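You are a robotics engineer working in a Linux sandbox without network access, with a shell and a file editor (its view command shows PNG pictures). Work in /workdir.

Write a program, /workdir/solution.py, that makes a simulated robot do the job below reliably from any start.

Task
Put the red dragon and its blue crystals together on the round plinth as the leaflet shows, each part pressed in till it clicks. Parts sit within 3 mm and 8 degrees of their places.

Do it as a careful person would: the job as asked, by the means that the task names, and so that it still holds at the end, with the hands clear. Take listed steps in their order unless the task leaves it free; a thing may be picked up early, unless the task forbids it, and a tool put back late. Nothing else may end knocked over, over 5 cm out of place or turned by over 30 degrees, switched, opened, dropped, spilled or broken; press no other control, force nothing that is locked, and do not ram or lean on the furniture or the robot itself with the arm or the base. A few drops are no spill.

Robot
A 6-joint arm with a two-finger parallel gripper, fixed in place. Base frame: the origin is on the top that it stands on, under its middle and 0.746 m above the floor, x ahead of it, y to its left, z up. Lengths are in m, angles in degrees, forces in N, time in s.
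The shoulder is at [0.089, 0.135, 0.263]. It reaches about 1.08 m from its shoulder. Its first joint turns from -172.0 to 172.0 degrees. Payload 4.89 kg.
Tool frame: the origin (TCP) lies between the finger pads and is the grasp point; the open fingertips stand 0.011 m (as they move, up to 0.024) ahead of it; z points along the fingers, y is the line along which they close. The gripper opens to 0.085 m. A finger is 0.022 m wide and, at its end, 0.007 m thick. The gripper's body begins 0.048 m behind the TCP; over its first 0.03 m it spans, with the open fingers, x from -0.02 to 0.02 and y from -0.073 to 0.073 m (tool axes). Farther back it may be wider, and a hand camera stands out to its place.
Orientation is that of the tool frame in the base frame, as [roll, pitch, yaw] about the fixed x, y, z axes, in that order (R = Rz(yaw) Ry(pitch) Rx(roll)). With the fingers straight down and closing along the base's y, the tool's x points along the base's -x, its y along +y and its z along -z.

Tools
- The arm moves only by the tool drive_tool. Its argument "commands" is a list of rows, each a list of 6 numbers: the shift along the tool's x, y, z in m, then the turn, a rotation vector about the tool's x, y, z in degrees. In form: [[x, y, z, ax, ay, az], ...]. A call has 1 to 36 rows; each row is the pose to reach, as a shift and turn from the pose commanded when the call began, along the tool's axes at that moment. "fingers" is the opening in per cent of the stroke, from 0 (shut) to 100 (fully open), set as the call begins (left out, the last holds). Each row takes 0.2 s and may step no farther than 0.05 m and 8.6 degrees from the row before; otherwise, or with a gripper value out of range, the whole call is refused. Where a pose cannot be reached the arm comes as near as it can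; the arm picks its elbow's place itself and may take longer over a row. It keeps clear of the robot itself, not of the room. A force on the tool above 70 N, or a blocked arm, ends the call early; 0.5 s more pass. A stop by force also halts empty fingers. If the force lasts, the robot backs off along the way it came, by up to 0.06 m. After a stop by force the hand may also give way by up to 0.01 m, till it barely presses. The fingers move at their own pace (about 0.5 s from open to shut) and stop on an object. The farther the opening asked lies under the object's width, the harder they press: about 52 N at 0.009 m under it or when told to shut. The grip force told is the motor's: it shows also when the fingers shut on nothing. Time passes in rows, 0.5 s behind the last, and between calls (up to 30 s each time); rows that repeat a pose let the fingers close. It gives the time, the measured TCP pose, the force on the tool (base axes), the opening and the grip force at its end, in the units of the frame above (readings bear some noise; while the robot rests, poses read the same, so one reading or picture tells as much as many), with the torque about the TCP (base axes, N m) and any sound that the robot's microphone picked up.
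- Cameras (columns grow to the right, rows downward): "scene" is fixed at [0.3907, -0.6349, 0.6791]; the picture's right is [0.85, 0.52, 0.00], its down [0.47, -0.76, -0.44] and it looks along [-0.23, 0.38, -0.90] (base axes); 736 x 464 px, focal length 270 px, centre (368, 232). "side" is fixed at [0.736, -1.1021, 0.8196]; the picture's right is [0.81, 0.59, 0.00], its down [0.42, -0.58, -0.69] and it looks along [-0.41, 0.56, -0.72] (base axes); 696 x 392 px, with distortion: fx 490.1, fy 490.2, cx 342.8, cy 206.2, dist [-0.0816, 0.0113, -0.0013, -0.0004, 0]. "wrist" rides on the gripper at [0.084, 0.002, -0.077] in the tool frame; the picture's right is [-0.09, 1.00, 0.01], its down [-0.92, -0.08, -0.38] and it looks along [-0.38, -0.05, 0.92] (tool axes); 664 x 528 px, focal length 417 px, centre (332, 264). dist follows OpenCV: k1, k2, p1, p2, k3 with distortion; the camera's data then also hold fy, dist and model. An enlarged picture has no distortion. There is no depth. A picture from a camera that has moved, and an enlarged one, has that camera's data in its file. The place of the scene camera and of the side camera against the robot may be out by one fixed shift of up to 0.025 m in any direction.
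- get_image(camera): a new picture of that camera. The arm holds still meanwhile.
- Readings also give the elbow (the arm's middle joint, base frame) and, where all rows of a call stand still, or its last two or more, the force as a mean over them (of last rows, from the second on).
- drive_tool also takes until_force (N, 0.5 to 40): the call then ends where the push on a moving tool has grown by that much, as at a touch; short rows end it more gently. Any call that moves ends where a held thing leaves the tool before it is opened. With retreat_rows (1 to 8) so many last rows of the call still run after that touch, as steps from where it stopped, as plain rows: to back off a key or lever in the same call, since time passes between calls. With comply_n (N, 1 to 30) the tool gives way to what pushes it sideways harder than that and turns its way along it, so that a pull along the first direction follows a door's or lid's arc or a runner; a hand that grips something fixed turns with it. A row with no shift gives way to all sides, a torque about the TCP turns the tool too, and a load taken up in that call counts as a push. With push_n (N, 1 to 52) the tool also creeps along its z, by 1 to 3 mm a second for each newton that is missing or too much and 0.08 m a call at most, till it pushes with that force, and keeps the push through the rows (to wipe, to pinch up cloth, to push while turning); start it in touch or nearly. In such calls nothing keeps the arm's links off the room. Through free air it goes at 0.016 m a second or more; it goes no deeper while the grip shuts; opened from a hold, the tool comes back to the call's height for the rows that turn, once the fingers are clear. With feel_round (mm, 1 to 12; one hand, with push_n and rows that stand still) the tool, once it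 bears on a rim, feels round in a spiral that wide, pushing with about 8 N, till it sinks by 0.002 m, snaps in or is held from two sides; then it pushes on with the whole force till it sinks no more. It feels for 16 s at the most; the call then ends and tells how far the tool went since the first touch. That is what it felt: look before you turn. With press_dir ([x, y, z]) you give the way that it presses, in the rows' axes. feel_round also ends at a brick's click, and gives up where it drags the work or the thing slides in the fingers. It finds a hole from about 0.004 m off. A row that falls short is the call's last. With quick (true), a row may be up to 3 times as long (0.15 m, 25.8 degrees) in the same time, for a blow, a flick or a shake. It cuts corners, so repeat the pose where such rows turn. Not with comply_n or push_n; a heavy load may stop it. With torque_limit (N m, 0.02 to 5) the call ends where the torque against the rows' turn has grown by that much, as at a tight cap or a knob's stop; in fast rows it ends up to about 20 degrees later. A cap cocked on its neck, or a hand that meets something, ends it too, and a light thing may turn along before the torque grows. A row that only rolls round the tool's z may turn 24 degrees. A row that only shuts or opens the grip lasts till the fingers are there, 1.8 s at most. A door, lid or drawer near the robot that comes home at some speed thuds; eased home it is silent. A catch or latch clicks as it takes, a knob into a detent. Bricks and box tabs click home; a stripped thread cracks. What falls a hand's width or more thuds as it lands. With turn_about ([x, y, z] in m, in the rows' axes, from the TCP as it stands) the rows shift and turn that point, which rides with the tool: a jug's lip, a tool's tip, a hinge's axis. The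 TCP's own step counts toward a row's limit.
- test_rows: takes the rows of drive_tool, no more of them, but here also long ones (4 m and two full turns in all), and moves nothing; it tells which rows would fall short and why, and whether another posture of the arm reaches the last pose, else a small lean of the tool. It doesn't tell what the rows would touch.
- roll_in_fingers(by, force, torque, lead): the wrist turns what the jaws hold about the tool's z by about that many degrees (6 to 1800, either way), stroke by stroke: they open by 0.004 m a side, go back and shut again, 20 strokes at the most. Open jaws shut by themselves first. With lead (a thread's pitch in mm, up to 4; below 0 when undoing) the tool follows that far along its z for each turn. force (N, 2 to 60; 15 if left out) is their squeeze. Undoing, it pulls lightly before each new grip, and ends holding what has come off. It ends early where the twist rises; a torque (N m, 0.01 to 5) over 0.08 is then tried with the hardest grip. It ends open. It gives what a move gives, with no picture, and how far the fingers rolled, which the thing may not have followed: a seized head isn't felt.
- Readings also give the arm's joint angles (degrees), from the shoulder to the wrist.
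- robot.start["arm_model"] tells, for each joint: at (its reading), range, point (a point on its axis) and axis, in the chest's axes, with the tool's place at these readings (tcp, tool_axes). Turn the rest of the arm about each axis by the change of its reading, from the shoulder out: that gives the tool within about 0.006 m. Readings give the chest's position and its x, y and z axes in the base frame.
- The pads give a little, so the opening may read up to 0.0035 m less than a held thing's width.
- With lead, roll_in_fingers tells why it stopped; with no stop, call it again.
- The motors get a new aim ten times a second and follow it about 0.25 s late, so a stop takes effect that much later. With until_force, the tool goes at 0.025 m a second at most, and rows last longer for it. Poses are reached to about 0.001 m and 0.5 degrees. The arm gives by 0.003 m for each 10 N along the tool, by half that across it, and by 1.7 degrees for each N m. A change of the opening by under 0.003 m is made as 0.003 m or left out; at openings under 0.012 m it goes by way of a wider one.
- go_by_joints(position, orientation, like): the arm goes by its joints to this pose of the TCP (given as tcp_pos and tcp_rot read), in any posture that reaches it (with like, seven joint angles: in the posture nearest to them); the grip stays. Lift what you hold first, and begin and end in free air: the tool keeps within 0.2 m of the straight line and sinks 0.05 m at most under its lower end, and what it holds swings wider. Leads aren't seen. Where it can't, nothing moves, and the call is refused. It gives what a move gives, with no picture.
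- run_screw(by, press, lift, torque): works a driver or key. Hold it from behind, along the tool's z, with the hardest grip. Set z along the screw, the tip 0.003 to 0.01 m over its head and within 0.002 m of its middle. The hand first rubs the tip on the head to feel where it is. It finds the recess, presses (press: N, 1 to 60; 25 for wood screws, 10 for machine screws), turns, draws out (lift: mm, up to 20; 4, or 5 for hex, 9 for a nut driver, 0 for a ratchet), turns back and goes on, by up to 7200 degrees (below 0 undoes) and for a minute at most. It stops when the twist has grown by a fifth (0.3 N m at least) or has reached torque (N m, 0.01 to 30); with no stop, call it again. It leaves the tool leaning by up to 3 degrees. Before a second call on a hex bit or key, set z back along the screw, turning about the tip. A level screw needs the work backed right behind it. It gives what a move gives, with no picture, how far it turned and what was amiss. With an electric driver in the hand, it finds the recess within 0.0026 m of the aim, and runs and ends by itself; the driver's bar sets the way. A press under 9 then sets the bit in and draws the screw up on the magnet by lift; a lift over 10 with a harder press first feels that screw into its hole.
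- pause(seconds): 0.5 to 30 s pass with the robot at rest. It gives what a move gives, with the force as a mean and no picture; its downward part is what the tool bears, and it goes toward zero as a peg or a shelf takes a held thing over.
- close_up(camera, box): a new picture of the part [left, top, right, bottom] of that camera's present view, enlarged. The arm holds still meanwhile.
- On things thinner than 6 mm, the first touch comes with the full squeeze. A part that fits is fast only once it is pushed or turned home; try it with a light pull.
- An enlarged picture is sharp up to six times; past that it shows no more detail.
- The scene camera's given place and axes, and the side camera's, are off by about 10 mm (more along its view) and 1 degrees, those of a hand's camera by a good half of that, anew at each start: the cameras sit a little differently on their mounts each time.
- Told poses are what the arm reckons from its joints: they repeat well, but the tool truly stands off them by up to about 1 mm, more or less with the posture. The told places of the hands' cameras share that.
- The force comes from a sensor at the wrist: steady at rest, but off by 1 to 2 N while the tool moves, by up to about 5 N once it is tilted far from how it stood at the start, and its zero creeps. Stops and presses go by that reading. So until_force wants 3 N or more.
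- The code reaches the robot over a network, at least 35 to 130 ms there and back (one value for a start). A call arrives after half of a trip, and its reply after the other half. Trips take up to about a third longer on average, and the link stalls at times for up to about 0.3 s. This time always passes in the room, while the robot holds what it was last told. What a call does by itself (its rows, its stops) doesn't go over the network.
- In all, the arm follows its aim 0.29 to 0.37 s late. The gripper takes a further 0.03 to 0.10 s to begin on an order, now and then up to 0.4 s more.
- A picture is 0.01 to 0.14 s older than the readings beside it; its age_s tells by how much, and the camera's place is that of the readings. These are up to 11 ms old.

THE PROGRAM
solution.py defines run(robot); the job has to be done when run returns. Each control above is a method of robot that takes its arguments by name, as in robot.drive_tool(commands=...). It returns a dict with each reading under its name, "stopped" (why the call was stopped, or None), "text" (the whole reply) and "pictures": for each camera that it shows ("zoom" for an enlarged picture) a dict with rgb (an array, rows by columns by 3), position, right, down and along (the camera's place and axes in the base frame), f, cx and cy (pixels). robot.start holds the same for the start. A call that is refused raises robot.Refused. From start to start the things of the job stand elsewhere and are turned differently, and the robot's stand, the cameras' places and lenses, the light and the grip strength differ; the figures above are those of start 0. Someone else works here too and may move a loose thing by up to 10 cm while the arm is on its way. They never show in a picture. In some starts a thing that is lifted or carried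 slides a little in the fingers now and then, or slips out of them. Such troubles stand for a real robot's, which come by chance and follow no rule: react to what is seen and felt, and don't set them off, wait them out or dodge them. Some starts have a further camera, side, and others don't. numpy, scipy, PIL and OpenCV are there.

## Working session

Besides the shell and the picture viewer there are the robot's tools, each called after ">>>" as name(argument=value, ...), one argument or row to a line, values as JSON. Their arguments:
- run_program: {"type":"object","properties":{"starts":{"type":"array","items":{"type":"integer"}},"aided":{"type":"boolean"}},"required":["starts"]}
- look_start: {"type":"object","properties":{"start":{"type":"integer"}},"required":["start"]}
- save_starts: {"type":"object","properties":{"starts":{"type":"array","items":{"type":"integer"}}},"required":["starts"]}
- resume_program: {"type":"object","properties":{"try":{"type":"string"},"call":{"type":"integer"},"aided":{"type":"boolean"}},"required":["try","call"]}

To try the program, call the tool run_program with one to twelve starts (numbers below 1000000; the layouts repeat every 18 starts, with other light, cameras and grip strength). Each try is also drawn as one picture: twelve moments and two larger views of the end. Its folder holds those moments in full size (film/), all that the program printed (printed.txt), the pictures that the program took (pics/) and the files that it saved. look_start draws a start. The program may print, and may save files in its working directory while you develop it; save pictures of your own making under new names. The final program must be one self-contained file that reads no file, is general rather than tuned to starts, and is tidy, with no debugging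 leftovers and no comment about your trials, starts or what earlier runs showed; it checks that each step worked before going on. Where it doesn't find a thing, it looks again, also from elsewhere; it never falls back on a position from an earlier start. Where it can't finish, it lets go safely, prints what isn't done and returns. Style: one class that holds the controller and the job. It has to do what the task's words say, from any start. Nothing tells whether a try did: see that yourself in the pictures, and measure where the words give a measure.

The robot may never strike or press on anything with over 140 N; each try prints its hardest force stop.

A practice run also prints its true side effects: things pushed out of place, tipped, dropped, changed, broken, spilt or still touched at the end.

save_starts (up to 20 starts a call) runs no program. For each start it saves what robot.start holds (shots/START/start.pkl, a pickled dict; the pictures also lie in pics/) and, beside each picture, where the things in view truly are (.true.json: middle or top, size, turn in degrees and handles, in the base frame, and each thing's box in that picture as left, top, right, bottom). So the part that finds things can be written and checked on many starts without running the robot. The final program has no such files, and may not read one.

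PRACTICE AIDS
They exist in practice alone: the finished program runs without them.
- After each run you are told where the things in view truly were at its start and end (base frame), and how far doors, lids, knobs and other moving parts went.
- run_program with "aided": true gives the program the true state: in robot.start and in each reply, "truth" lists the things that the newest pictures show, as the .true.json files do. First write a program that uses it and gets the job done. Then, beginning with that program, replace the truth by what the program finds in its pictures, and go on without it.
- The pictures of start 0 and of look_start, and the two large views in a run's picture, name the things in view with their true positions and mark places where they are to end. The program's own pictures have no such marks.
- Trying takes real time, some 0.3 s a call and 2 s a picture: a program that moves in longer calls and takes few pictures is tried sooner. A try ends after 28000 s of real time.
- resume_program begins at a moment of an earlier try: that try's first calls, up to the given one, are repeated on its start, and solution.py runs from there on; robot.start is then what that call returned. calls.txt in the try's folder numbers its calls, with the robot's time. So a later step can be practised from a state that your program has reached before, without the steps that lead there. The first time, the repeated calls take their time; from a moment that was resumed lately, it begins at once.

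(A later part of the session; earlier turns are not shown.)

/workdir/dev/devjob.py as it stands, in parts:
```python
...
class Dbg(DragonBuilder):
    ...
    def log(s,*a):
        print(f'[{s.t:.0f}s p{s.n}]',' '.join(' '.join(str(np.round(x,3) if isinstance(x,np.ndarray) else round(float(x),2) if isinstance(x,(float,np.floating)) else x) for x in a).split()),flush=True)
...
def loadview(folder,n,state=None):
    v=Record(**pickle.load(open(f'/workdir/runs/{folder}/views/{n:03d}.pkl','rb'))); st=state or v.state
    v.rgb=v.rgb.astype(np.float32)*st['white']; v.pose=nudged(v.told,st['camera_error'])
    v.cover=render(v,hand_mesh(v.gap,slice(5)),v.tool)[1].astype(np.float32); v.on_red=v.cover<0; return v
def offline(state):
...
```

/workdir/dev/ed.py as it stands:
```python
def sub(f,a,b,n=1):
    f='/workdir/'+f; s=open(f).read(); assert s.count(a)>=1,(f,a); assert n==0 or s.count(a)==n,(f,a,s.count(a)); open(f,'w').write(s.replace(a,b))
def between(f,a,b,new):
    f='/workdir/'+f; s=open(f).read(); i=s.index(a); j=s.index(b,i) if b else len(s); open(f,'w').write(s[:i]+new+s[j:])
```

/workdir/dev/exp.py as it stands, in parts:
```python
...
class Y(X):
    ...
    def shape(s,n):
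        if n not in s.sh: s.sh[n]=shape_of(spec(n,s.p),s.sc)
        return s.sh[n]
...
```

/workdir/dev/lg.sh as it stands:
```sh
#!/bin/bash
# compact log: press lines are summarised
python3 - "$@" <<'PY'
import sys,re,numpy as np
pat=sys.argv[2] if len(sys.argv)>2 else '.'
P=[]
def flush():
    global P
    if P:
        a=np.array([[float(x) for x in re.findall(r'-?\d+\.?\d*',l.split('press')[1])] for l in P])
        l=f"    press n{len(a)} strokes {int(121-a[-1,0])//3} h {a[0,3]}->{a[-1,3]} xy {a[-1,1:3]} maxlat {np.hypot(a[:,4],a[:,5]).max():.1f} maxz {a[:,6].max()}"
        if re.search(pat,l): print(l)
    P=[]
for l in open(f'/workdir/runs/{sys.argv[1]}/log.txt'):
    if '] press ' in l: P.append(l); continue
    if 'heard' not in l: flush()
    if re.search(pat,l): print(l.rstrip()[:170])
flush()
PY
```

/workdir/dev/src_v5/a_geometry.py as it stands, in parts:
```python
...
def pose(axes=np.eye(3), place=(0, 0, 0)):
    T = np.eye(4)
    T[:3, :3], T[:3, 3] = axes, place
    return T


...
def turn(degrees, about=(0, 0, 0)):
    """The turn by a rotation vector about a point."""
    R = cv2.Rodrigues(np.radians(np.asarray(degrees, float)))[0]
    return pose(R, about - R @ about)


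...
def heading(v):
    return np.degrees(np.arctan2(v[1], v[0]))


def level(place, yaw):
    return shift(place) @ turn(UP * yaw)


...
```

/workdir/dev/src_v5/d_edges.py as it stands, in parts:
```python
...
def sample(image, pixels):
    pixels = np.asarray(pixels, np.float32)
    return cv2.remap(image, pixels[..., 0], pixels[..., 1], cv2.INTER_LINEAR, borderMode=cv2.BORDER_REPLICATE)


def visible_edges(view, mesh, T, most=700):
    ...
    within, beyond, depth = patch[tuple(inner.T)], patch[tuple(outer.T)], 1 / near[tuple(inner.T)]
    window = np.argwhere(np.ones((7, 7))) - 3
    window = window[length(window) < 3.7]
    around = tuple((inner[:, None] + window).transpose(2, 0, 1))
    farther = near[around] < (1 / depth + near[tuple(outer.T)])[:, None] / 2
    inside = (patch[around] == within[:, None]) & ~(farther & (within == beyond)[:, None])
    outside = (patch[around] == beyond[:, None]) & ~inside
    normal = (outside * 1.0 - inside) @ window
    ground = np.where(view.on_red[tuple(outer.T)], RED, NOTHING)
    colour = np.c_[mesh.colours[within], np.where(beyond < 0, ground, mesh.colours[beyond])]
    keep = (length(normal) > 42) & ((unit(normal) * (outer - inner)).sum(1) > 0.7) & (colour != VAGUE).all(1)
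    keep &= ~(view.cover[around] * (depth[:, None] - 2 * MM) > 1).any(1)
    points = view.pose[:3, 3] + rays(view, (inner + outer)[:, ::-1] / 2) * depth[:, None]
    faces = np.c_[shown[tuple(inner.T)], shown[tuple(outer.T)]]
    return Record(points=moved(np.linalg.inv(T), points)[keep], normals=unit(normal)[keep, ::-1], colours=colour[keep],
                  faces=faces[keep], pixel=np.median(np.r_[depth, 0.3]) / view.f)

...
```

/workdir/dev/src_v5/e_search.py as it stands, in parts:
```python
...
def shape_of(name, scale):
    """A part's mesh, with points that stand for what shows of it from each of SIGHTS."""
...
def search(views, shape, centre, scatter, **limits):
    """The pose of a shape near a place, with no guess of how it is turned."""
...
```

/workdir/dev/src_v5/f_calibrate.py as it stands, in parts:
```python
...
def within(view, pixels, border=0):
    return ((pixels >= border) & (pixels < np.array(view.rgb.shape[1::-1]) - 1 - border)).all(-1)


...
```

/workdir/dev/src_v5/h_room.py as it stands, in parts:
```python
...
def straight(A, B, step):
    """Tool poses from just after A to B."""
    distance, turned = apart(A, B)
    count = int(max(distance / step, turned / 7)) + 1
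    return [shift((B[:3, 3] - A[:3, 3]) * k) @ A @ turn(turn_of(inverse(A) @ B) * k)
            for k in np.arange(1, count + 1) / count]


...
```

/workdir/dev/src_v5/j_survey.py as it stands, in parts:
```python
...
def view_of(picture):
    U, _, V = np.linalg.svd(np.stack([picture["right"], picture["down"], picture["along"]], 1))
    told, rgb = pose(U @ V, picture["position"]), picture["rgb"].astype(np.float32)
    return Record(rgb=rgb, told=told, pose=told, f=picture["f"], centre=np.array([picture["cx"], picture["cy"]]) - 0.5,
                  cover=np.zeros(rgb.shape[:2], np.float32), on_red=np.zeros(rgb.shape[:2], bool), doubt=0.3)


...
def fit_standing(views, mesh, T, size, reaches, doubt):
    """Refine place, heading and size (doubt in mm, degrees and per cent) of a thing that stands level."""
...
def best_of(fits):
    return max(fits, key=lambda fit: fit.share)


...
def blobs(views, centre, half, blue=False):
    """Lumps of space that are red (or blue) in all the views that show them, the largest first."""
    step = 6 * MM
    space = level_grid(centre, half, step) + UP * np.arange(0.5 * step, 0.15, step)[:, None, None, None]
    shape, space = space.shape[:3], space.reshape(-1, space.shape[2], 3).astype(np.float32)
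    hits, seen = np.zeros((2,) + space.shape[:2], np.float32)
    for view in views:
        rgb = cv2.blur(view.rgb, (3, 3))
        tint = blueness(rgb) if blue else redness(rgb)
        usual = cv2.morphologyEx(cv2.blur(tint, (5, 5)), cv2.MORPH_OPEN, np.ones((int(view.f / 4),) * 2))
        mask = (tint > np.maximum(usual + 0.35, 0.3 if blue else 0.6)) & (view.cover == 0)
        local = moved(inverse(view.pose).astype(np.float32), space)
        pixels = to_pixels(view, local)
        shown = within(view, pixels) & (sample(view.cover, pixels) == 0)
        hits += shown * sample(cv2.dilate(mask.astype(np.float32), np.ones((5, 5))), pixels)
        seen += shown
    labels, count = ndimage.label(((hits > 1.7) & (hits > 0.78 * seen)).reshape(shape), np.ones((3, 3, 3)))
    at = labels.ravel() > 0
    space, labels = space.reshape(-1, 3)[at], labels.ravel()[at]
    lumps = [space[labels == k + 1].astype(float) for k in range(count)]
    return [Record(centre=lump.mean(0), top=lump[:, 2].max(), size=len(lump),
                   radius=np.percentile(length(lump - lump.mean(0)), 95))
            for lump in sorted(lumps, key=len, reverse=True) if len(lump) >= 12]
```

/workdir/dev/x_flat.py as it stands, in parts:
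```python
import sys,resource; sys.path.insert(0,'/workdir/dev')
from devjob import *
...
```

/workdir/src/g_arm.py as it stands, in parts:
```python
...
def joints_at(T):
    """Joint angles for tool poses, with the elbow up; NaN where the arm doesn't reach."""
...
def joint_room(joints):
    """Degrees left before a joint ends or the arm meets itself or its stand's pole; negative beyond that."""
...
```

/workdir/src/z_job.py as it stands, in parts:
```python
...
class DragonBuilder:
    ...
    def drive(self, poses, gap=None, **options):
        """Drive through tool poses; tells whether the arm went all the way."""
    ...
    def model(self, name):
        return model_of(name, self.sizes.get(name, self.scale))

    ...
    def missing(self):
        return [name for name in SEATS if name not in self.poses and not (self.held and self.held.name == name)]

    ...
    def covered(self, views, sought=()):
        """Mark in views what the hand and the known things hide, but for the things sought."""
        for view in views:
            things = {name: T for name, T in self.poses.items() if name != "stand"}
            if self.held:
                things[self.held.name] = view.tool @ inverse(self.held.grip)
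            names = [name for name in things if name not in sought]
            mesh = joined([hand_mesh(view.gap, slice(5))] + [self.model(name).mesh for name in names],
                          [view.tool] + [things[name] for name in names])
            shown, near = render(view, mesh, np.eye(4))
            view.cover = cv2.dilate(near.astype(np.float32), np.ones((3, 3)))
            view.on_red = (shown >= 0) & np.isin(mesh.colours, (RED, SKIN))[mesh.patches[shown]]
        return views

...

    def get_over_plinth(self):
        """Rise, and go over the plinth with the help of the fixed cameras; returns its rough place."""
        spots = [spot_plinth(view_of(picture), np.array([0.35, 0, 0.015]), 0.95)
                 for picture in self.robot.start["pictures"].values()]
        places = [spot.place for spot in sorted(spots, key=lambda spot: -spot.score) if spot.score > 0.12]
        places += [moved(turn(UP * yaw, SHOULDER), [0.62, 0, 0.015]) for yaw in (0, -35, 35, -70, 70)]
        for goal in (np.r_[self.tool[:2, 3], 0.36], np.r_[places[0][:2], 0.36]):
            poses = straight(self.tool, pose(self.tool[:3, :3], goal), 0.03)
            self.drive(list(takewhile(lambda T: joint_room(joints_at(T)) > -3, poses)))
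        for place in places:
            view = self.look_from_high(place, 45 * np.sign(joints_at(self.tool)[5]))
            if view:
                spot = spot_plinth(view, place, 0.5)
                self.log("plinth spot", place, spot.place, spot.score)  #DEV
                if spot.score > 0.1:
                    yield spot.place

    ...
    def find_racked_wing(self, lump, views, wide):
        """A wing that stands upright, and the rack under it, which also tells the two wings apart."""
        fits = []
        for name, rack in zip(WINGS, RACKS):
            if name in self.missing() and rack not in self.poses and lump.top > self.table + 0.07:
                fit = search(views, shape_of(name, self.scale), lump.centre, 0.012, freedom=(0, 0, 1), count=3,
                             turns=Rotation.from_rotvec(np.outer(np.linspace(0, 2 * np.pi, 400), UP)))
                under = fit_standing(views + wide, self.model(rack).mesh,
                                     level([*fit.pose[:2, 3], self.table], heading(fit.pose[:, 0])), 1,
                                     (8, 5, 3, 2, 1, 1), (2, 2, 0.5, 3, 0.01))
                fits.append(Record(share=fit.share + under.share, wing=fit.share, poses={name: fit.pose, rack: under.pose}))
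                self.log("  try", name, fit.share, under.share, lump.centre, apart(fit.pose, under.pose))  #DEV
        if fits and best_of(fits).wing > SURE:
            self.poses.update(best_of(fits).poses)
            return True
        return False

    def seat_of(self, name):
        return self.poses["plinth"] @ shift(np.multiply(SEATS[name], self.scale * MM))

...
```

```bash
cd /workdir && cat > /tmp/e.py <<'E'
import sys; sys.path.insert(0,'/workdir/dev')
from ed import *
Z='src/z_job.py'
between(Z,'''        for goal in (np.r_[self.tool[:2, 3], 0.36]''','''        for place in places:
            view = self.look_from_high''','''        self.slide_to(np.maximum(self.tool[:3, 3], [-9, -9, 0.36]))
        pan = joints_at(self.tool)[0]
        if not -100 < pan < 80:
            self.drive([turn(UP * k, SHOULDER) @ self.tool for k in np.linspace(0, np.clip(pan, -100, 80) - pan, 30)])
        self.slide_to(np.r_[self.tool[:2, 3], 0.36])
        self.slide_to(np.r_[places[0][:2], 0.36])
''')
sub(Z,'''    def get_over_plinth(self):
        """Rise, and go over the plinth with the help of the fixed cameras; returns its rough place."""''','''    def slide_to(self, place):
        poses = straight(self.tool, pose(self.tool[:3, :3], place), 0.03)
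        self.drive(list(takewhile(lambda T: joint_room(joints_at(T)) > -3, poses)))

    def get_over_plinth(self):
        """Rise, swing clear of the stand's pole and go over the plinth; yields the rough places where it may be."""''')
between(Z,'''        fits = []
        for name, rack in zip(WINGS, RACKS):''','''    def seat_of''','''        pairs = [(name, rack) for name, rack in zip(WINGS, RACKS) if name in self.missing() and rack not in self.poses]
        upright = dict(freedom=UP, count=3, turns=Rotation.from_rotvec(np.outer(np.linspace(0, 2 * np.pi, 400), UP)))
        for limits in (upright, {}) if pairs and lump.top > self.table + 0.07 else ():
            fits = []
            for name, rack in pairs:
                fit = search(views, shape_of(name, self.scale), lump.centre, 0.012, **limits)
                under = fit_standing(views + wide, self.model(rack).mesh,
                                     level([*fit.pose[:2, 3], self.table], heading(fit.pose[:, 0])), 1,
                                     (8, 5, 3, 2, 1, 1), (2, 2, 0.5, 3, 0.01))
                fits.append(Record(share=min(fit.share, under.share), poses={name: fit.pose, rack: under.pose}))
                self.log("  try", name, fit.share, under.share, lump.centre)  #DEV
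            if best_of(fits).share > 0.5:
                self.poses.update(best_of(fits).poses)
                return True
        return False

''')
sub(Z,'''            view.on_red = (shown >= 0) & np.isin(mesh.colours, (RED, SKIN))[mesh.patches[shown]]
''','''            view.colours = np.where(shown >= 0, mesh.colours[mesh.patches[shown]], NOTHING)
''')
sub('src/d_edges.py','''np.where(view.on_red[tuple(outer.T)], RED, NOTHING)''','''np.where(np.isin(view.colours[tuple(outer.T)], (RED, SKIN)), RED, NOTHING)''')
J='src/j_survey.py'
sub(J,'''on_red=np.zeros(rgb.shape[:2], bool)''','''colours=np.zeros(rgb.shape[:2], int)''')
sub(J,'''        mask = (tint > np.maximum(usual + 0.35, 0.3 if blue else 0.6)) & (view.cover == 0)
''','''        known = cv2.dilate(np.isin(view.colours, (RED, SKIN, BLUE, YELLOW, IVORY)).astype(np.float32), np.ones((3, 3)))
        mask = (tint > np.maximum(usual + 0.35, 0.3 if blue else 0.6)) & (known == 0)
''')
sub(J,'''        shown = within(view, pixels) & (sample(view.cover, pixels) == 0)
        hits''','''        shown = within(view, pixels) & (sample(known, pixels) == 0) & (sample(view.cover, pixels) * local[..., 2] < 1)
        hits''')
sub('dev/devjob.py','v.on_red=v.cover<0','v.colours=(v.cover<0)*0')
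E
python3 /tmp/e.py; grep -n on_red src/* dev/*.py; grep -h " try .* wing 0\.[0-9]* 0\." runs/0{35,36,37,41}_*/log.txt | awk '{print $6,$7}' | sort | awk '{printf "%s/%s ",$1,$2}'; echo; dev/lg.sh 041_start72 | sed -n '/checkpoint tail/,/checkpoint right/p' | cut -c1-150
```

```text
dev/core.py:8:    return Record(doubt=0.3,rgb=p['rgb'].astype(np.float32),told=told,pose=told@fix,f=p['f'],centre=np.array([p['cx'],p['cy']])-0.5,cover=np.zeros(p['rgb'].shape[:2],np.float32),on_red=np.zeros(p['rgb'].shape[:2],bool),tag=p.get('tag'),tool=p.get('tool'),gap=p.get('gap'),camera=p.get('camera'))
0.22/0.16 0.22/0.18 0.23/0.18 0.24/0.16 0.24/0.21 0.25/0.15 0.25/0.23 0.25/0.23 0.25/0.26 0.26/0.13 0.26/0.13 0.26/0.14 0.26/0.22 0.26/0.23 0.27/0.14 0.27/0.15 0.27/0.16 0.28/0.23 0.28/0.24 0.28/0.27 0.28/0.3 0.28/0.38 0.29/0.13 0.29/0.23 0.29/0.25 0.29/0.26 0.29/0.31 0.29/0.33 0.3/0.22 0.3/0.29 0.3/0.3 0.31/0.13 0.31/0.29 0.31/0.3 0.31/0.32 0.32/0.29 0.32/0.32 0.33/0.15 0.33/0.32 0.33/0.32 0.33/0.36 0.35/0.2 0.36/0.34 0.37/0.2 0.4/0.19 0.4/0.28 0.41/0.17 0.44/0.2 0.46/0.22 0.46/0.86 0.47/0.56 0.5/0.32 0.5/0.33 0.51/0.14 0.51/0.27 0.52/0.14 0.52/0.18 0.53/0.19 0.53/0.31 0.54/0.14 0.54/0.18 0.54/0.29 0.54/0.34 0.55/0.36 0.56/0.22 0.57/0.21 0.58/0.2 0.58/0.28 0.58/0.89 0.59/0.18 0.59/0.33 0.6/0.18 0.61/0.16 0.61/0.36 0.63/0.18 0.63/0.26 0.64/0.21 0.64/0.81 0.65/0.18 0.68/0.2 0.68/0.28 0.73/0.75 0.73/0.76 0.75/0.78 0.75/0.83 0.76/0.79 0.76/0.85 0.77/0.83 0.78/0.8 0.79/0.79 0.79/0.8 0.79/0.82 0.79/0.92 0.8/0.75 0.8/0.8 0.8/0.81 0.8/0.84 0.8/0.84 0.8/0.85 0.8/0.86 0.8/0.87 0.8/0.87 0.8/0.9 0.81/0.75 0.81/0.79 0.81/0.82 0.81/0.85 0.81/0.86 0.81/0.92 0.81/0.92 0.82/0.81 0.82/0.83 0.82/0.86 0.82/0.86 0.82/0.87 0.82/0.88 0.82/0.89 0.82/0.89 0.82/0.93 0.83/0.81 0.83/0.82 0.83/0.83 0.83/0.85 0.83/0.87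 0.83/0.87 0.83/0.87 0.83/0.88 0.83/0.88 0.84/0.8 0.84/0.82 0.84/0.84 0.84/0.86 0.84/0.87 0.84/0.89 0.84/0.94 0.85/0.82 0.85/0.86 0.85/0.9 0.85/0.9 0.86/0.84 0.86/0.85 0.86/0.87 0.86/0.89 0.86/0.89 0.87/0.85 0.87/0.86 0.88/0.79 0.88/0.86 0.89/0.8 0.89/0.8 0.92/0.87 
[436s p72] === checkpoint tail call 305
[446s p75] locate tail 0.85 [0.001 0.665] up [ 0.96 -0.26 0.11]
[446s p75] plan tail 15.99 ['left rack', 'plinth'] () False
[463s p75] grasp 27 z [-0.63 -0.17 -0.76] tilt 50.0
[463s p76] pregrasp 0.8 [-0.3 -0.1 0.2]
[468s p76] gripped 8.8 9.97 [-0.6 1.6 -0.2]
[469s p77] in hand 0.82 [ 0.2 0.9 -0.8] [2.3 2.3 1.6] gap 8.8
[481s p77] carried to left rack 9.32 up [0. 0. 1.] tilt 39.0
[482s p78] in hand 0.79 [-1.5 -2.3 -3.3] [0.1 0.1 1.9] gap 8.0
[482s p78] aim 0.87 [ 0.4 0.4 -0.3] -0.01
[485s p79] in hand 0.87 [ 0.2 -0.2 -0.3] [ 0. -0.1 0.1] gap 8.0
[488s p79] carried to left rack 9.32 up [-0. -0. 1.] tilt 39.0
[489s p80] in hand 0.83 [ 0.1 -0.2 -0. ] [0.1 0.3 0.2] gap 8.0
[489s p80] aim 0.83 [ 0.2 -0.1 -0.3] -0.01
    press n18 strokes 7 h 11.1->5.8 xy [3.3 2.6] maxlat 5.8 maxz 9.3
[515s p81] in hand 0.82 [-2.2 -1.2 3.6] [-2.4 1.6 -0.8] gap 8.0
[522s p81] carried to left rack 9.81 up [0. 0. 1.] tilt 37.0
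[524s p82] in hand 0.82 [ 0.1 0.3 -0.5] [ 0.3 -0.7 -0.3] gap 8.0
[524s p82] aim 0.91 [ 0.1 -0.9 -0.2] 0.07
    press n17 strokes 4 h 11.1->6.7 xy [3.2 2.6] maxlat 5.5 maxz 10.4
[548s p83] in hand 0.8 [-1.7 -0.5 1.8] [-1.2 1.1 -0.9] gap 8.0
[557s p83] carried to right rack 9.88 up [0. 0. 1.] tilt 36.0
[558s p84] in hand 0.72 [ 0. 0.3 -0.3] [0.6 0.3 0.4] gap 8.0
[558s p84] aim 0.94 [ 0.8 -0.6 -0.4] 0.02
    press n54 strokes 38 h 11.3->3.1 xy [ 3.9 -1.3] maxlat 5.6 maxz 9.8
[629s p85] in hand 0.76 [-6.8 -0.9 7.7] [-5.1 2.8 -4.6] gap 8.4
[629s p85] in hole [-3. -1.2 11.4] [-5.6 3. -4.1]
[632s p86] in hand 0.79 [ 0.4 0.2 -0.6] [ 0.4 -0.5 0.2] gap 8.4
[644s p86] carried to left rack 9.84 up [0. 0. 1.] tilt 33.0
[645s p87] in hand 0.77 [ 5.6 0.2 -4.4] [ 3. -1.9 3.7] gap 8.0
[645s p87] aim 0.89 [ 0.4 0. -0.2] -0.06
[648s p88] in hand 0.7 [-0.3 0.1 -0.1] [ 0.1 -0. 0.1] gap 8.0
[652s p88] carried to left rack 9.9 up [-0. 0. 1.] tilt 36.0
[653s p89] in hand 0.79 [ 0.4 -0.1 -0.2] [0.2 0. 0.3] gap 8.0
[653s p89] aim 0.86 [ 0.5 0. -0.2] -0.07
    press n45 strokes 31 h 10.4->2.5 xy [0.9 3.5] maxlat 6.6 maxz 10.2
[712s p90] in hand 0.7 [ 0.6 -2.9 4.4] [-2.3 2.8 2.1] gap 8.0
[712s p90] in hole [1.3 0.7 6.5] [-2.8 3. 2.4]
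[715s p91] in hand 0.67 [ 0. 0.5 -0.9] [0.6 0. 0. ] gap 8.0
[729s p91] carried to right rack 10.01 up [0. 0. 1.] tilt 32.0
[730s p92] in hand 0.81 [ 5.2 -2.5 -6.7] [ 3. -0.9 6.5] gap 7.6
[730s p92] aim 0.82 [ 0.4 0. -0.3] -0.08
[747s p92] SETBACK the tail didn't go into its hole
[756s p95] locate tail 0.85 [0.002 0.896] up [ 0.96 -0.26 0.12]
[756s p95] plan tail 16.16 ['left rack', 'plinth'] () False
[771s p95] grasp 26 z [-0.69 -0.27 -0.68] tilt 48.0
[771s p96] pregrasp 0.84 [0.1 0.1 0.2]
[775s p96] gripped 9.2 9.97 [0. 1.6 0.5]
[777s p97] in hand 0.77 [-3.3 0.3 2.8] [-2.3 -0.4 -2.6] gap 9.2
[789s p97] carried to left rack 9.5 up [0. 0. 1.] tilt 47.0
[790s p98] in hand 0.78 [-0.9 -0. 0.2] [-0.5 -0.5 -0.8] gap 9.2
[790s p98] aim 0.92 [ 0.1 0. -0.3] -0.07
    press n8 strokes 0 h 8.1->1.3 xy [2.  3.5] maxlat 5.1 maxz 4.6
[803s p99] in hand 0.79 [-2.2 -3.1 9.4] [-7.3 2.1 -1. ] gap 8.8
[803s p99] in hole [-0.2 0.4 10.8] [-7.4 1.9 -0.9]
[806s p100] in hand 0.81 [-0. 0.1 -0.1] [-0.1 -0.1 -0.1] gap 8.8
[811s p100] carried to left rack 10.03 up [0. 0. 1.] tilt 43.0
[813s p101] in hand 0.82 [ 0.1 0. -0.1] [0. 0.1 0. ] gap 8.8
[813s p101] aim 0.9 [ 0.6 -0.1 -0.3] -0.02
    press n19 strokes 3 h 9.8->4.6 xy [3.9 1. ] maxlat 3.2 maxz 8.2
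[837s p102] in hand 0.8 [-7.3 -0.1 5.9] [-4.5 1.9 -5.3] gap 8.8
[837s p102] in hole [-3.4 1.3 10.9] [-4.8 1.9 -5.4]
[840s p103] in hand 0.78 [-0.3 -0.1 -0.4] [ 0.2 0. -0.1] gap 8.8
[845s p103] stopped [0.306, -0.6906, 0.1306] [152.9, -19.9, -11.0] [0.9, 1.0, 0.6] [-0.03, 0.1, -0.12] stopped in row 8: the held thing left the tool;
[847s p103] SETBACK the tail slipped out of the fingers
[850s p103] TRUE dragon tail [ 0.431 -0.669 0.016] -> [ 0.349 -0.674 0.016] 2.0 84
[861s p107] try tail 0.86 [ 0.349 -0.685 0.033] 337 0.05 0.11
[868s p109] locate tail 0.85 [0. 0.124] up [ 0.96 -0.26 0.09]
[868s p109] plan tail 17.39 ['left rack', 'plinth'] () False
[880s p109] grasp 27 z [-0.68 -0.39 -0.62] tilt 52.0
[880s p110] pregrasp 0.77 [-0. 0.1 0.1]
[885s p110] gripped 8.8 9.97 [ 1.6 -0.5 0.5]
[886s p111] in hand 0.83 [ 0.3 0.4 -0.6] [0.9 0.9 0.7] gap 8.8
[895s p111] carried to left rack 9.66 up [0. 0. 1.] tilt 52.0
[896s p112] in hand 0.79 [-0.1 0.3 -0.2] [-0.1 -0.2 -0.2] gap 8.8
[896s p112] aim 0.93 [ 0.6 -0.2 -0.2] -0.02
    press n11 strokes 0 h 8.3->-0.6 xy [0.7 4.1] maxlat 4.0 maxz 6.3
[911s p113] in hand 0.78 [ 0.6 -3.6 7.3] [-4.9 3.7 2.2] gap 8.8
[911s p113] in hole [1. 0.4 7. ] [-4.8 3.9 2.3]
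[913s p114] in hand 0.82 [ 0.2 0.7 -1.1] [ 0.8 -0.3 0. ] gap 8.8
[925s p114] carried to right rack 10.14 up [0. 0. 1.] tilt 47.0
[927s p115] in hand 0.75 [ 0.1 -1.4 -1.2] [1.4 0.8 1.5] gap 8.4
[927s p115] aim 0.97 [ 0.8 -0. 0. ] -0.07
    press n10 strokes 0 h 10.5->4.8 xy [1.8 3.6] maxlat 3.9 maxz 5.0
[940s p116] in hand 0.78 [-0.7 -2.4 4.8] [-3.5 1.7 0.5] gap 8.4
[940s p116] in hole [1. 1.3 9.5] [-3.5 1.8 0.8]
[943s p117] in hand 0.79 [-0.1 -0.1 -0.2] [-0. -0. 0.1] gap 8.4
[955s p117] carried to left rack 10.05 up [0. 0. 1.] tilt 44.0
[956s p118] in hand 0.79 [ 0. -0.4 -0.4] [-0.2 0. 0.2] gap 8.4
[956s p118] aim 0.93 [ 0.5 -0. -0.3] 0.02
    press n33 strokes 18 h 9.7->2.6 xy [0.5 0.9] maxlat 4.6 maxz 9.2
[998s p119] in hand 0.81 [ 0.4 -1. 1.6] [-1.1 1.2 1.1] gap 8.4
[998s p119] in hole [ 0.9 -0.3 4.4] [-1.6 1. 1.9]
[1005s p119] TRUE dragon tail [ 0.349 -0.674 0.016] -> [ 0.382 -0.391 0.053] -90.0 3
[1005s p120] plinth check 0.86 doubted []
[1011s p122] locate tail 0.84 [0.001 0.776] up [-0.03 -0.03 1. ]
[1011s p122] plan tail 3.12 ['plinth'] () False
[1018s p122] grasp 0 z [ 0. 0. -1.] tilt 2.0
[1018s p123] pregrasp 0.82 [-0. -0.1 -0.1]
[1023s p123] gripped 20.4 20.44 [-0.3 2.6 -0.3]
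[1024s p124] in hand 0.78 [ 0.4 -0.1 -0.1] [ 0.5 -1.2 -0.4] gap 20.4
[1034s p124] carried to plinth 0.93 up [ 0. -0. 1.] tilt 1.0
[1035s p125] in hand 0.78 [-0.2 -0. -0.2] [-0.5 0.3 0.3] gap 20.4
[1035s p125] aim 0.81 [-0.3 0.2 -0.1] 0.04
[1046s p125] heard: snap [-1.1, 2.4, 21.9]
    press n8 strokes 0 h 0.8->-0.9 xy [0.2 0.3] maxlat 3.6 maxz 21.8
[1057s p125] TRUE dragon tail [ 0.382 -0.391 0.053] -> [ 0.105 -0.597 0.108] 155.0 0
[1061s p127] locate tail 0.83 [0.001 0.552] up [0.01 0. 1. ]
[1061s p127] plinth after 0.82 [-0.2 -0.1 -0.1]
[1061s p127] SEATED tail 3 [ 0.1 -0.2 -0.2] [ 0.1 -0.4 0. ]
[1061s p127] === checkpoint right wing call 779
```

```bash
cd /workdir && dev/lg.sh 041_start85 | sed -n '/checkpoint tail/,/checkpoint right/p' | grep -v "plinth check\|pregrasp" | cut -c1-150; grep SEATED runs/041_start85/log.txt; cd dev; python3 st.py tail 41
```

```text
[590s p76] === checkpoint tail call 425
[617s p79] locate right wing 0.82 [0.001 0.23 ] up [ 0.04 -0.01 1. ]
[627s p81] locate tail 0.81 [0. 0.82] up [ 0.96 -0.26 0.1 ]
[627s p81] plan tail 24.89 ['table', 'plinth', 'plinth'] () False
[636s p81] grasp 5 z [-0.98 0.19 -0. ] tilt 7.0
[640s p82] gripped 15.5 15.72 [ 0.6 -0.1 0.6]
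[643s p83] in hand 0.88 [ 0.5 -2.2 1.8] [-3.8 -1.4 -0.3] gap 15.5
[654s p83] carried to table 17.89 up [ 0.96 -0.26 0.1 ] tilt 9.0
[655s p84] in hand 0.82 [-0.2 -0.4 -0.2] [ 0.2 -0.2 -0.3] gap 15.5
    press n5 strokes 0 h -0.2->-0.2 xy [ 0.1 -0.6] maxlat 3.2 maxz -0.1
[670s p84] TRUE dragon tail [ 0.162 -0.91 0.019] -> [ 0.037 -0.73 0.02 ] 50.0 84
[676s p87] locate tail 0.82 [0. 0.917] up [ 0.96 -0.26 0.09]
[676s p87] plan tail 12.05 ['plinth', 'plinth'] () False
[689s p87] grasp 27 z [-0.68 -0.39 -0.62] tilt 52.0
[694s p88] gripped 9.3 10.2 [3.1 0.7 3.3]
[695s p89] in hand 0.75 [-0.1 -0.5 -0.2] [-0.1 0.1 -0.2] gap 9.3
[695s p89] no route [-118. 51. 114. 199. 47. -146.] [-106. 49. 69. 85. 48. 7.]
[695s p89] no route [-118. 51. 114. 199. 47. -146.] [-74. 45. 83. 78. 102. -48.]
[695s p89] no route [-118. 51. 114. 199. 47. -146.] [-67. 50. 73. 72. 96. -43.]
[695s p89] no route [-118. 51. 114. 199. 47. -146.] [-100. 35. 107. 101. 54. -3.]
[695s p89] no route [-118. 51. 114. 199. 47. -146.] [-109. 35. 105. 96. 60. -11.]
[695s p89] no route [-118. 51. 114. 199. 47. -146.] [ -44. 31. 125. 138. 139. -105.]
[695s p89] no route [-118. 51. 114. 199. 47. -146.] [-92. 56. 72. 80. 115. 58.]
[695s p89] no route [-118. 51. 114. 199. 47. -146.] [-99. 46. 93. 94. 120. 52.]
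[710s p89] SETBACK there is no place for the tail in this grip
[724s p92] locate tail 0.8 [0.001 0.327] up [ 0.96 -0.26 0.09]
[724s p92] plan tail 12.11 ['plinth', 'plinth'] () False
[734s p92] grasp 26 z [-0.69 -0.27 -0.68] tilt 49.0
[738s p93] gripped 9.9 10.2 [ 3.4 -0.8 1.1]
[739s p94] in hand 0.87 [-0.3 -0.1 0.3] [-0. 0.5 0.3] gap 9.9
[739s p94] stopped [0.0824, -0.6776, 0.0873] [126.8, -3.7, 39.4] [2.8, -0.3, 0.6] [0.1, 0.29, -0.24] stopped in row 2: the held thing left the tool; t
[742s p94] SETBACK the tail slipped out of the fingers
[750s p94] TRUE dragon tail [ 0.037 -0.73 0.02 ] -> [ 0.078 -0.721 0.019] 73.0 84
[762s p98] try tail 0.81 [ 0.091 -0.73 0.011] 124 0.05 0.04
[772s p100] locate tail 0.81 [0. 0.239] up [ 0.96 -0.26 0.09]
[772s p100] plan tail 15.64 ['plinth', 'plinth'] () False
[787s p100] grasp 26 z [-0.77 -0.42 -0.48] tilt 47.0
[791s p101] gripped 9.9 10.2 [ 2.8 -0.2 1.7]
[793s p102] in hand 0.68 [-17.7 -4.3 -2.6] [-9.1 -3.6 -7.9] gap 7.7
[793s p102] no route [-116. 48. 112. 181. 47. -148.] [-74. 51. 74. 65. 103. -38.]
[793s p102] no route [-116. 48. 112. 181. 47. -148.] [-67. 57. 62. 59. 97. -35.]
[793s p102] no route [-116. 48. 112. 181. 47. -148.] [-103. 38. 102. 89. 51. -4.]
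[793s p102] no route [-116. 48. 112. 181. 47. -148.] [-95. 55. 69. 78. 108. 63.]
[793s p102] no route [-116. 48. 112. 181. 47. -148.] [-102. 45. 91. 91. 113. 58.]
[811s p102] carried to table 18.13 up [ 0.96 -0.26 0.1 ] tilt 49.0
[812s p103] in hand 0.76 [-0.9 0.3 -0.2] [0.6 1.8 0.2] gap 7.7
    press n10 strokes 0 h -0.5->0.1 xy [ 0.6 -0.7] maxlat 3.2 maxz 0.7
[831s p103] TRUE dragon tail [ 0.078 -0.721 0.019] -> [ 0.037 -0.85 0.02 ] 4.0 84
[838s p106] locate tail 0.8 [0.001 0.698] up [ 0.96 -0.26 0.09]
[838s p106] plan tail 22.27 ['left rack', 'plinth'] () False
[850s p106] grasp 27 z [-0.68 -0.39 -0.62] tilt 52.0
[855s p107] gripped 8.4 10.2 [1.9 0.4 2.2]
[856s p108] in hand 0.71 [-1.5 1.2 -0.5] [1.3 1.5 0.1] gap 8.4
[856s p108] stopped [0.0794, -0.7838, 0.219] [128.4, 8.1, -7.9] [1.8, 0.1, 1.4] [0.14, 0.22, -0.26] stopped in row 6: the held thing left the tool; th
[860s p108] SETBACK the tail slipped out of the fingers
[863s p108] TRUE dragon tail [ 0.037 -0.85 0.02 ] -> [ 0.068 -0.786 0.02 ] 62.0 84
[878s p112] try tail 0.71 [ 0.079 -0.797 0.012] 160 0.05 0.04
[886s p114] locate tail 0.77 [0. 0.266] up [ 0.96 -0.26 0.09]
[886s p114] plan tail 24.62 ['plinth', 'plinth'] () False
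[901s p114] grasp 27 z [-0.69 -0.58 -0.44] tilt 56.0
[905s p115] gripped 8.7 10.2 [ 3.3 -0.5 1.7]
[907s p116] in hand 0.75 [-0.3 -0.2 -0.1] [ 0.1 -0.1 -0.2] gap 8.7
[907s p116] no route [-113. 57. 105. 208. 52. -142.] [-106. 62. 48. 56. 48. -6.]
[907s p116] no route [-113. 57. 105. 208. 52. -142.] [-70. 53. 73. 64. 109. -42.]
[907s p116] no route [-113. 57. 105. 208. 52. -142.] [-64. 59. 60. 56. 103. -39.]
[907s p116] no route [-113. 57. 105. 208. 52. -142.] [-100. 44. 93. 79. 55. -13.]
[907s p116] no route [-113. 57. 105. 208. 52. -142.] [-104. 51. 84. 81. 111. 53.]
[907s p116] no route [-113. 57. 105. 208. 52. -142.] [-96. 61. 61. 67. 106. 58.]
[922s p116] carried to table 18.44 up [ 0.96 -0.26 0.1 ] tilt 56.0
[924s p117] in hand 0.79 [-0. 0.3 -0.2] [0.4 0.5 0.1] gap 8.7
    press n5 strokes 0 h -0.3->-0.2 xy [0.8 0.4] maxlat 3.1 maxz 0.1
[940s p117] TRUE dragon tail [ 0.068 -0.786 0.02 ] -> [ 0.037 -0.729 0.02 ] 50.0 84
[947s p120] locate tail 0.8 [0.001 0.836] up [ 0.96 -0.26 0.09]
[947s p120] plan tail 20.11 ['plinth', 'plinth'] () False
[957s p120] grasp 26 z [-0.69 -0.27 -0.68] tilt 49.0
[961s p121] gripped 9.9 10.2 [ 3.5 -0.4 1.7]
[963s p122] in hand 0.88 [ 0.1 -0.1 0.1] [-0.1 0.2 0.4] gap 9.9
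[976s p122] carried to plinth 5.1 up [-0. 0. 1.] tilt 47.0
[977s p123] in hand 0.81 [-0.8 0.5 0.6] [-0.1 0.2 -0.7] gap 9.9
[977s p123] aim 0.69 [ 0.3 0.5 -0.2] 0.11
    press n4 strokes 0 h -1.1->-4.7 xy [1.2 0.1] maxlat 1.3 maxz 2.7
[986s p124] in hand 0.51 [-2.4 -1.4 2.5] [-3.6 0.4 -1.9] gap 9.6
[986s p124] in hole [-1.2 -1.3 -2.1] [-3.8 0.5 -1.6]
[995s p124] TRUE dragon tail [ 0.037 -0.729 0.02 ] -> [ 0.219 -0.774 0.018] -46.0 69
[1003s p127] locate tail 0.31 [ 0.041 79.326] up [-0.04 0.94 0.34]
[1022s p131] try tail 0.85 [ 0.194 -0.752 0.017] 68 0.02 0.04
[1030s p133] locate tail 0.85 [0. 0.463] up [-0.8 0.46 0.38]
[1030s p133] plan tail 16.6 ['left rack', 'plinth'] () False
[1043s p133] grasp 6 z [ 0.9 -0.37 -0.25] tilt 11.0
[1048s p134] gripped 16.1 15.72 [ 1.2 -1. 1.6]
[1051s p135] in hand 0.9 [-0.9 -1.7 1. ] [-2.4 2.5 1.5] gap 16.1
[1061s p135] carried to left rack 11.12 up [0. 0. 1.] tilt 77.0
[1063s p136] in hand 0.88 [-0. -0.2 -0.1] [-0.1 0.1 0.2] gap 16.1
[1063s p136] aim 0.86 [0.5 1.4 0. ] 0.14
    press n32 strokes 13 h 10.4->0.8 xy [-0.1  0.5] maxlat 4.3 maxz 10.7
[1102s p137] in hand 0.9 [-0.5 -0. 0.1] [0.2 0.5 0.2] gap 16.1
[1102s p137] in hole [-0.7 0.5 0.9] [0.1 0.6 1.5]
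[1109s p137] TRUE dragon tail [ 0.219 -0.774 0.018] -> [ 0.169 -0.393 0.055] 91.0 2
[1115s p140] locate tail 0.83 [0.001 1.839] up [ 0. -0.02 1. ]
[1115s p140] plan tail 3.49 ['plinth'] () False
[1124s p140] grasp 0 z [ 0. 0. -1.] tilt 1.0
[1128s p141] gripped 20.8 20.92 [1.4 0.2 5.1]
[1130s p142] in hand 0.83 [-0.3 0.2 -0.1] [ 1.3 -1.4 -0.4] gap 20.8
[1130s p142] stopped [0.2464, -0.5215, 0.1861] [-174.4, -6.2, 52.4] [0.9, -0.2, -0.2] [0.02, 0.15, 0.0] stopped in row 7: the held thing left the tool
[1133s p142] SETBACK the tail slipped out of the fingers
[1136s p142] TRUE dragon tail [ 0.169 -0.393 0.055] -> [ 0.342 -0.444 0.02 ] -15.0 84
[1149s p146] try tail 0.78 [ 0.334 -0.458 0.01 ] 117 0.05 0.04
[1158s p148] locate tail 0.8 [0. 0.206] up [ 0.96 -0.25 0.09]
[1158s p148] plan tail 15.78 ['plinth', 'plinth'] () False
[1166s p148] grasp 28 z [-0.64 -0.12 -0.76] tilt 49.0
[1170s p149] gripped 8.7 10.2 [1.7 0.1 1.3]
[1172s p150] in hand 0.74 [ 4.1 0.4 -4.7] [5.3 3.7 5.6] gap 8.7
[1182s p150] carried to plinth 5.16 up [-0. 0. 1.] tilt 37.0
[1184s p151] in hand 0.77 [-0.8 0.4 -0.5] [1.4 1.9 0.5] gap 8.7
[1184s p151] aim 0.79 [-0.1 0.3 0. ] 0.03
    press n8 strokes 0 h 1.2->-0.0 xy [-0.5  1.3] maxlat 1.7 maxz 8.3
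[1200s p152] in hand 0.79 [ 0.6 -1.3 1.6] [-1.1 0.6 0.7] gap 8.7
[1200s p152] in hole [0.1 0. 1.9] [-1.4 0.5 0.3]
[1208s p152] TRUE dragon tail [ 0.342 -0.444 0.02 ] -> [ 0.202 -0.673 0.114] 164.0 0
[1216s p155] locate tail 0.79 [0.001 1.896] up [0.01 0. 1. ]
[1216s p155] plinth after 0.73 [ 0.1 0.1 -0. ]
[1216s p155] SEATED tail 2 [ 0.1 -0.3 1.1] [ 0.2 -0.4 0.7]
[1216s p155] plan tail 1.4 ['plinth'] () False
[1225s p155] grasp 2 z [-0.06 -0.25 -0.97] tilt 15.0
[1229s p156] gripped 21.7 20.92 [ 2.5 -2. 0. ]
    press n16 strokes 0 h 1.1->0.9 xy [0.7 0.2] maxlat 4.0 maxz 48.3
[1263s p159] locate tail 0.77 [0.001 3.258] up [0.01 0. 1. ]
[1263s p159] plinth after 0.83 [ 0. -0.5 0. ]
[1263s p159] SEATED tail 2 [ 0.1 -0.3 1.5] [ 0.1 -0.4 -2. ]
[1263s p159] plan tail 2.33 ['plinth'] () False
[1270s p159] grasp 3 z [-0.03 -0.01 -1. ] tilt 1.0
[1274s p160] gripped 21.1 20.92 [-0.6 -0.2 2. ]
    press n18 strokes 0 h 1.4->0.7 xy [ 0.8 -0.7] maxlat 4.4 maxz 49.8
[1302s p160] TRUE dragon tail [ 0.202 -0.673 0.114] -> [ 0.205 -0.676 0.114] 170.0 0
[1311s p163] locate tail 0.8 [0.001 8.748] up [0.01 0. 1. ]
[1311s p163] plinth after 0.75 [ 0.1 0.6 -0.1]
[1311s p163] SEATED tail 2 [ 0.1 -0.2 0.8] [ 0.3 -0.5 6.7]
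[1311s p163] plan crystal 5.24 ['plinth'] () False
[1328s p163] grasp 3 z [-0. 0. -1.] tilt 0.0
[1332s p164] gripped 21.7 21.43 [2.1 1.9 0.8]
    press n15 strokes 0 h -0.1->-0.4 xy [-0.1  0.3] maxlat 3.6 maxz 50.0
[1354s p164] plan body 0.53 ['plinth'] () False
[1363s p164] grasp 0 z [ 0. 0.26 -0.97] tilt 15.0
[1368s p165] gripped 43.7 47.45 [0. 1.8 0.9]
    press n17 strokes 0 h 0.1->-0.8 xy [-0.1  1.8] maxlat 3.3 maxz 49.0
[1391s p165] === checkpoint right wing call 955
[249s p41] SEATED crystal 1 [ 0.1 0.1 -0.1] [ 0.1 -0. -90. ]
[590s p76] SEATED body 2 [ 0.1 -0.4 0.4] [-0.1 0. 0. ]
[1216s p155] SEATED tail 2 [ 0.1 -0.3 1.1] [ 0.2 -0.4 0.7]
[1263s p159] SEATED tail 2 [ 0.1 -0.3 1.5] [ 0.1 -0.4 -2. ]
[1311s p163] SEATED tail 2 [ 0.1 -0.2 0.8] [ 0.3 -0.5 6.7]
[1460s p173] SEATED right wing 4 [ 0.4 0.3 -0.1] [-0.3 -0.6 -0.8]
[1528s p181] SEATED left wing 5 [-0.3 0.1 0.2] [-0.5 0.8 0. ]
[1775s p208] SEATED neck 6 [-0.1 0.1 0.2] [ 0.5 0.4 -0.6]
[2024s p239] SEATED head 7 [-0.1 -0.6 -0.1] [-0. 0. 0.2]
tail 041_72  hold  0 d 7.0 a 4 tilt 2  g-0.0 t1 >pl1 t0 s0h0 snap s0h-1
tail 041_77  hold  0 d 6.8 a 0 tilt 2  g+0.1 t2 >pl3 t2 s2h1 snap s2h-0
tail 041_78  hold  0 d 9.0 a 0 tilt 15 g+0.0 s0h1 snap s0h-0
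tail 041_79  hold  0 d 6.8 a 0 tilt 2  g-0.2 t0 >pl0 t0 s0h1 snap s0h-0
tail 041_81  hold  0 d13.0 a 0 tilt 15 g+0.3 s0h1 snap s0h-0
tail 041_84  hold  0 d13.0 a 0 tilt 15 g+0.5 s0h1 snap s0h-0
tail 041_85  hold  0 d 6.8 a 0 tilt 1  g-0.1 t1 !ped out of the fingers
tail 041_87  hold  0 d 9.0 a 0 tilt 15 g+0.4 s0h0 snap s0h-1
tail 041_88  hold  0 d 9.0 a 0 tilt 15 g+0.3 s0h-0 snap s0h-2
tail 041_89  hold  0 d 9.0 a 0 tilt 15 g+0.3 s0h1 snap s0h-0
tail 041_85  hold  2 d 9.0 a 0 tilt 15 g+0.8 s0h1
tail 041_85  hold  3 d 9.0 a 0 tilt 1  g+0.2 s0h1
tail 041_85  hold  5 d 4.4 a 0 tilt 7  g-0.2 t4 >ta9 t0 s0h-0
tail 041_85  hold  6 d 5.5 a 0 tilt 11 g+0.4 t3 >le77 t0 s13h1 t0
tail 041_79  hold  7 d 7.0 a 4 tilt 44 g-0.3 t0 >ri76 t0 s15h2 t1
tail 041_78  hold  8 d 7.0 a 4 tilt 20 g+2.1 t5 >pl43 t0 s0h1 t0
tail 041_84  hold 16 d 3.0 a 4 tilt 13 g+2.2 t11 >ta18 t0 s0h-1
tail 041_84  hold 16 d 3.0 a 4 tilt 14 g+2.0 t11 >ta17 t0 s0h-0
tail 041_87  hold 16 d 6.8 a 0 tilt 2  g-0.1 t5 >pl88 t0 s0h1 t0
tail 041_72  hold 26 d 9.0 a 0 tilt 48 g-0.8 t3 >le47 t1 s0h1 t7 t0 >le43 t0 s3h5 t7 t0 !ped out of the fingers
tail 041_77  hold 26 d 9.0 a 0 tilt 49 g-0.8 t23 >le48 t0 s0h-0 t7 t0 >ri43 t0 s0h2 t5 t3 >ri40 t0 s18h2 t2
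tail 041_84  hold 26 d 9.0 a 0 tilt 48 g-0.3 t1 >le75 t1 s0h-5 t13 t0 >le64 t0 s0h-1 t8 t0 >le57 t0 s0h1 t7 t1 >pl50 t0 s0h0 t1
tail 041_85  hold 26 d13.0 a 0 tilt 47 g-0.3 t12 >ta49 t1 s0h0
tail 041_85  hold 26 d13.0 a 0 tilt 49 g-0.3 t0 !ped out of the fingers
tail 041_85  hold 26 d13.0 a 0 tilt 49 g-0.3 t0 >pl47 t0 s0h-5 t4
tail 041_89  hold 26 d 9.0 a 0 tilt 47 g-0.5 t6 >le62 t1 s0h-2 t9 t0 >pl54 t0 s0h-2 t4
tail 041_72  hold 27 d 9.0 a 0 tilt 50 g-1.2 t3 >le39 t1 t0 >le39 t0 s7h6 t2 >le37 t0 s4h7 t1 >ri36 t0 s38h3 t7 t0 >le33 t5 t0 >le36 t0 s31h2 t4 t0 >ri32 t7 !idn't go int
tail 041_72  hold 27 d 9.0 a 0 tilt 52 g-1.2 t1 >le52 t0 s0h-1 t6 t0 >ri47 t2 s0h5 t3 t0 >le44 t0 s18h3 t1
tail 041_85  hold 27 d 4.4 a 0 tilt 52 g-1.8 t1 !ped out of the fingers
tail 041_85  hold 27 d 5.5 a 0 tilt 56 g-1.5 t0 >ta56 t0 s0h-0
tail 041_85  hold 27 d 9.0 a 0 tilt 52 g-0.9 t0 ! the tail in this grip
tail 041_88  hold 27 d 7.0 a 4 tilt 52 g-1.4 t1 >pl51 t0 s0h0 t1
tail 041_81  hold 28 d 7.0 a 4 tilt 53 g-0.7 t10 >pl40 t0 s0h-1 t1
tail 041_85  hold 28 d 5.0 a 6 tilt 49 g-1.5 t8 >pl37 t2 s0h-0 t1
tail 041_81  hold 39 d 5.0 a 6 tilt 55 g-7.7 !t get hold of the tail
tail 041_84  hold 39 d 3.0 a 4 tilt 40 g-7.5 !t get hold of the tail
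```

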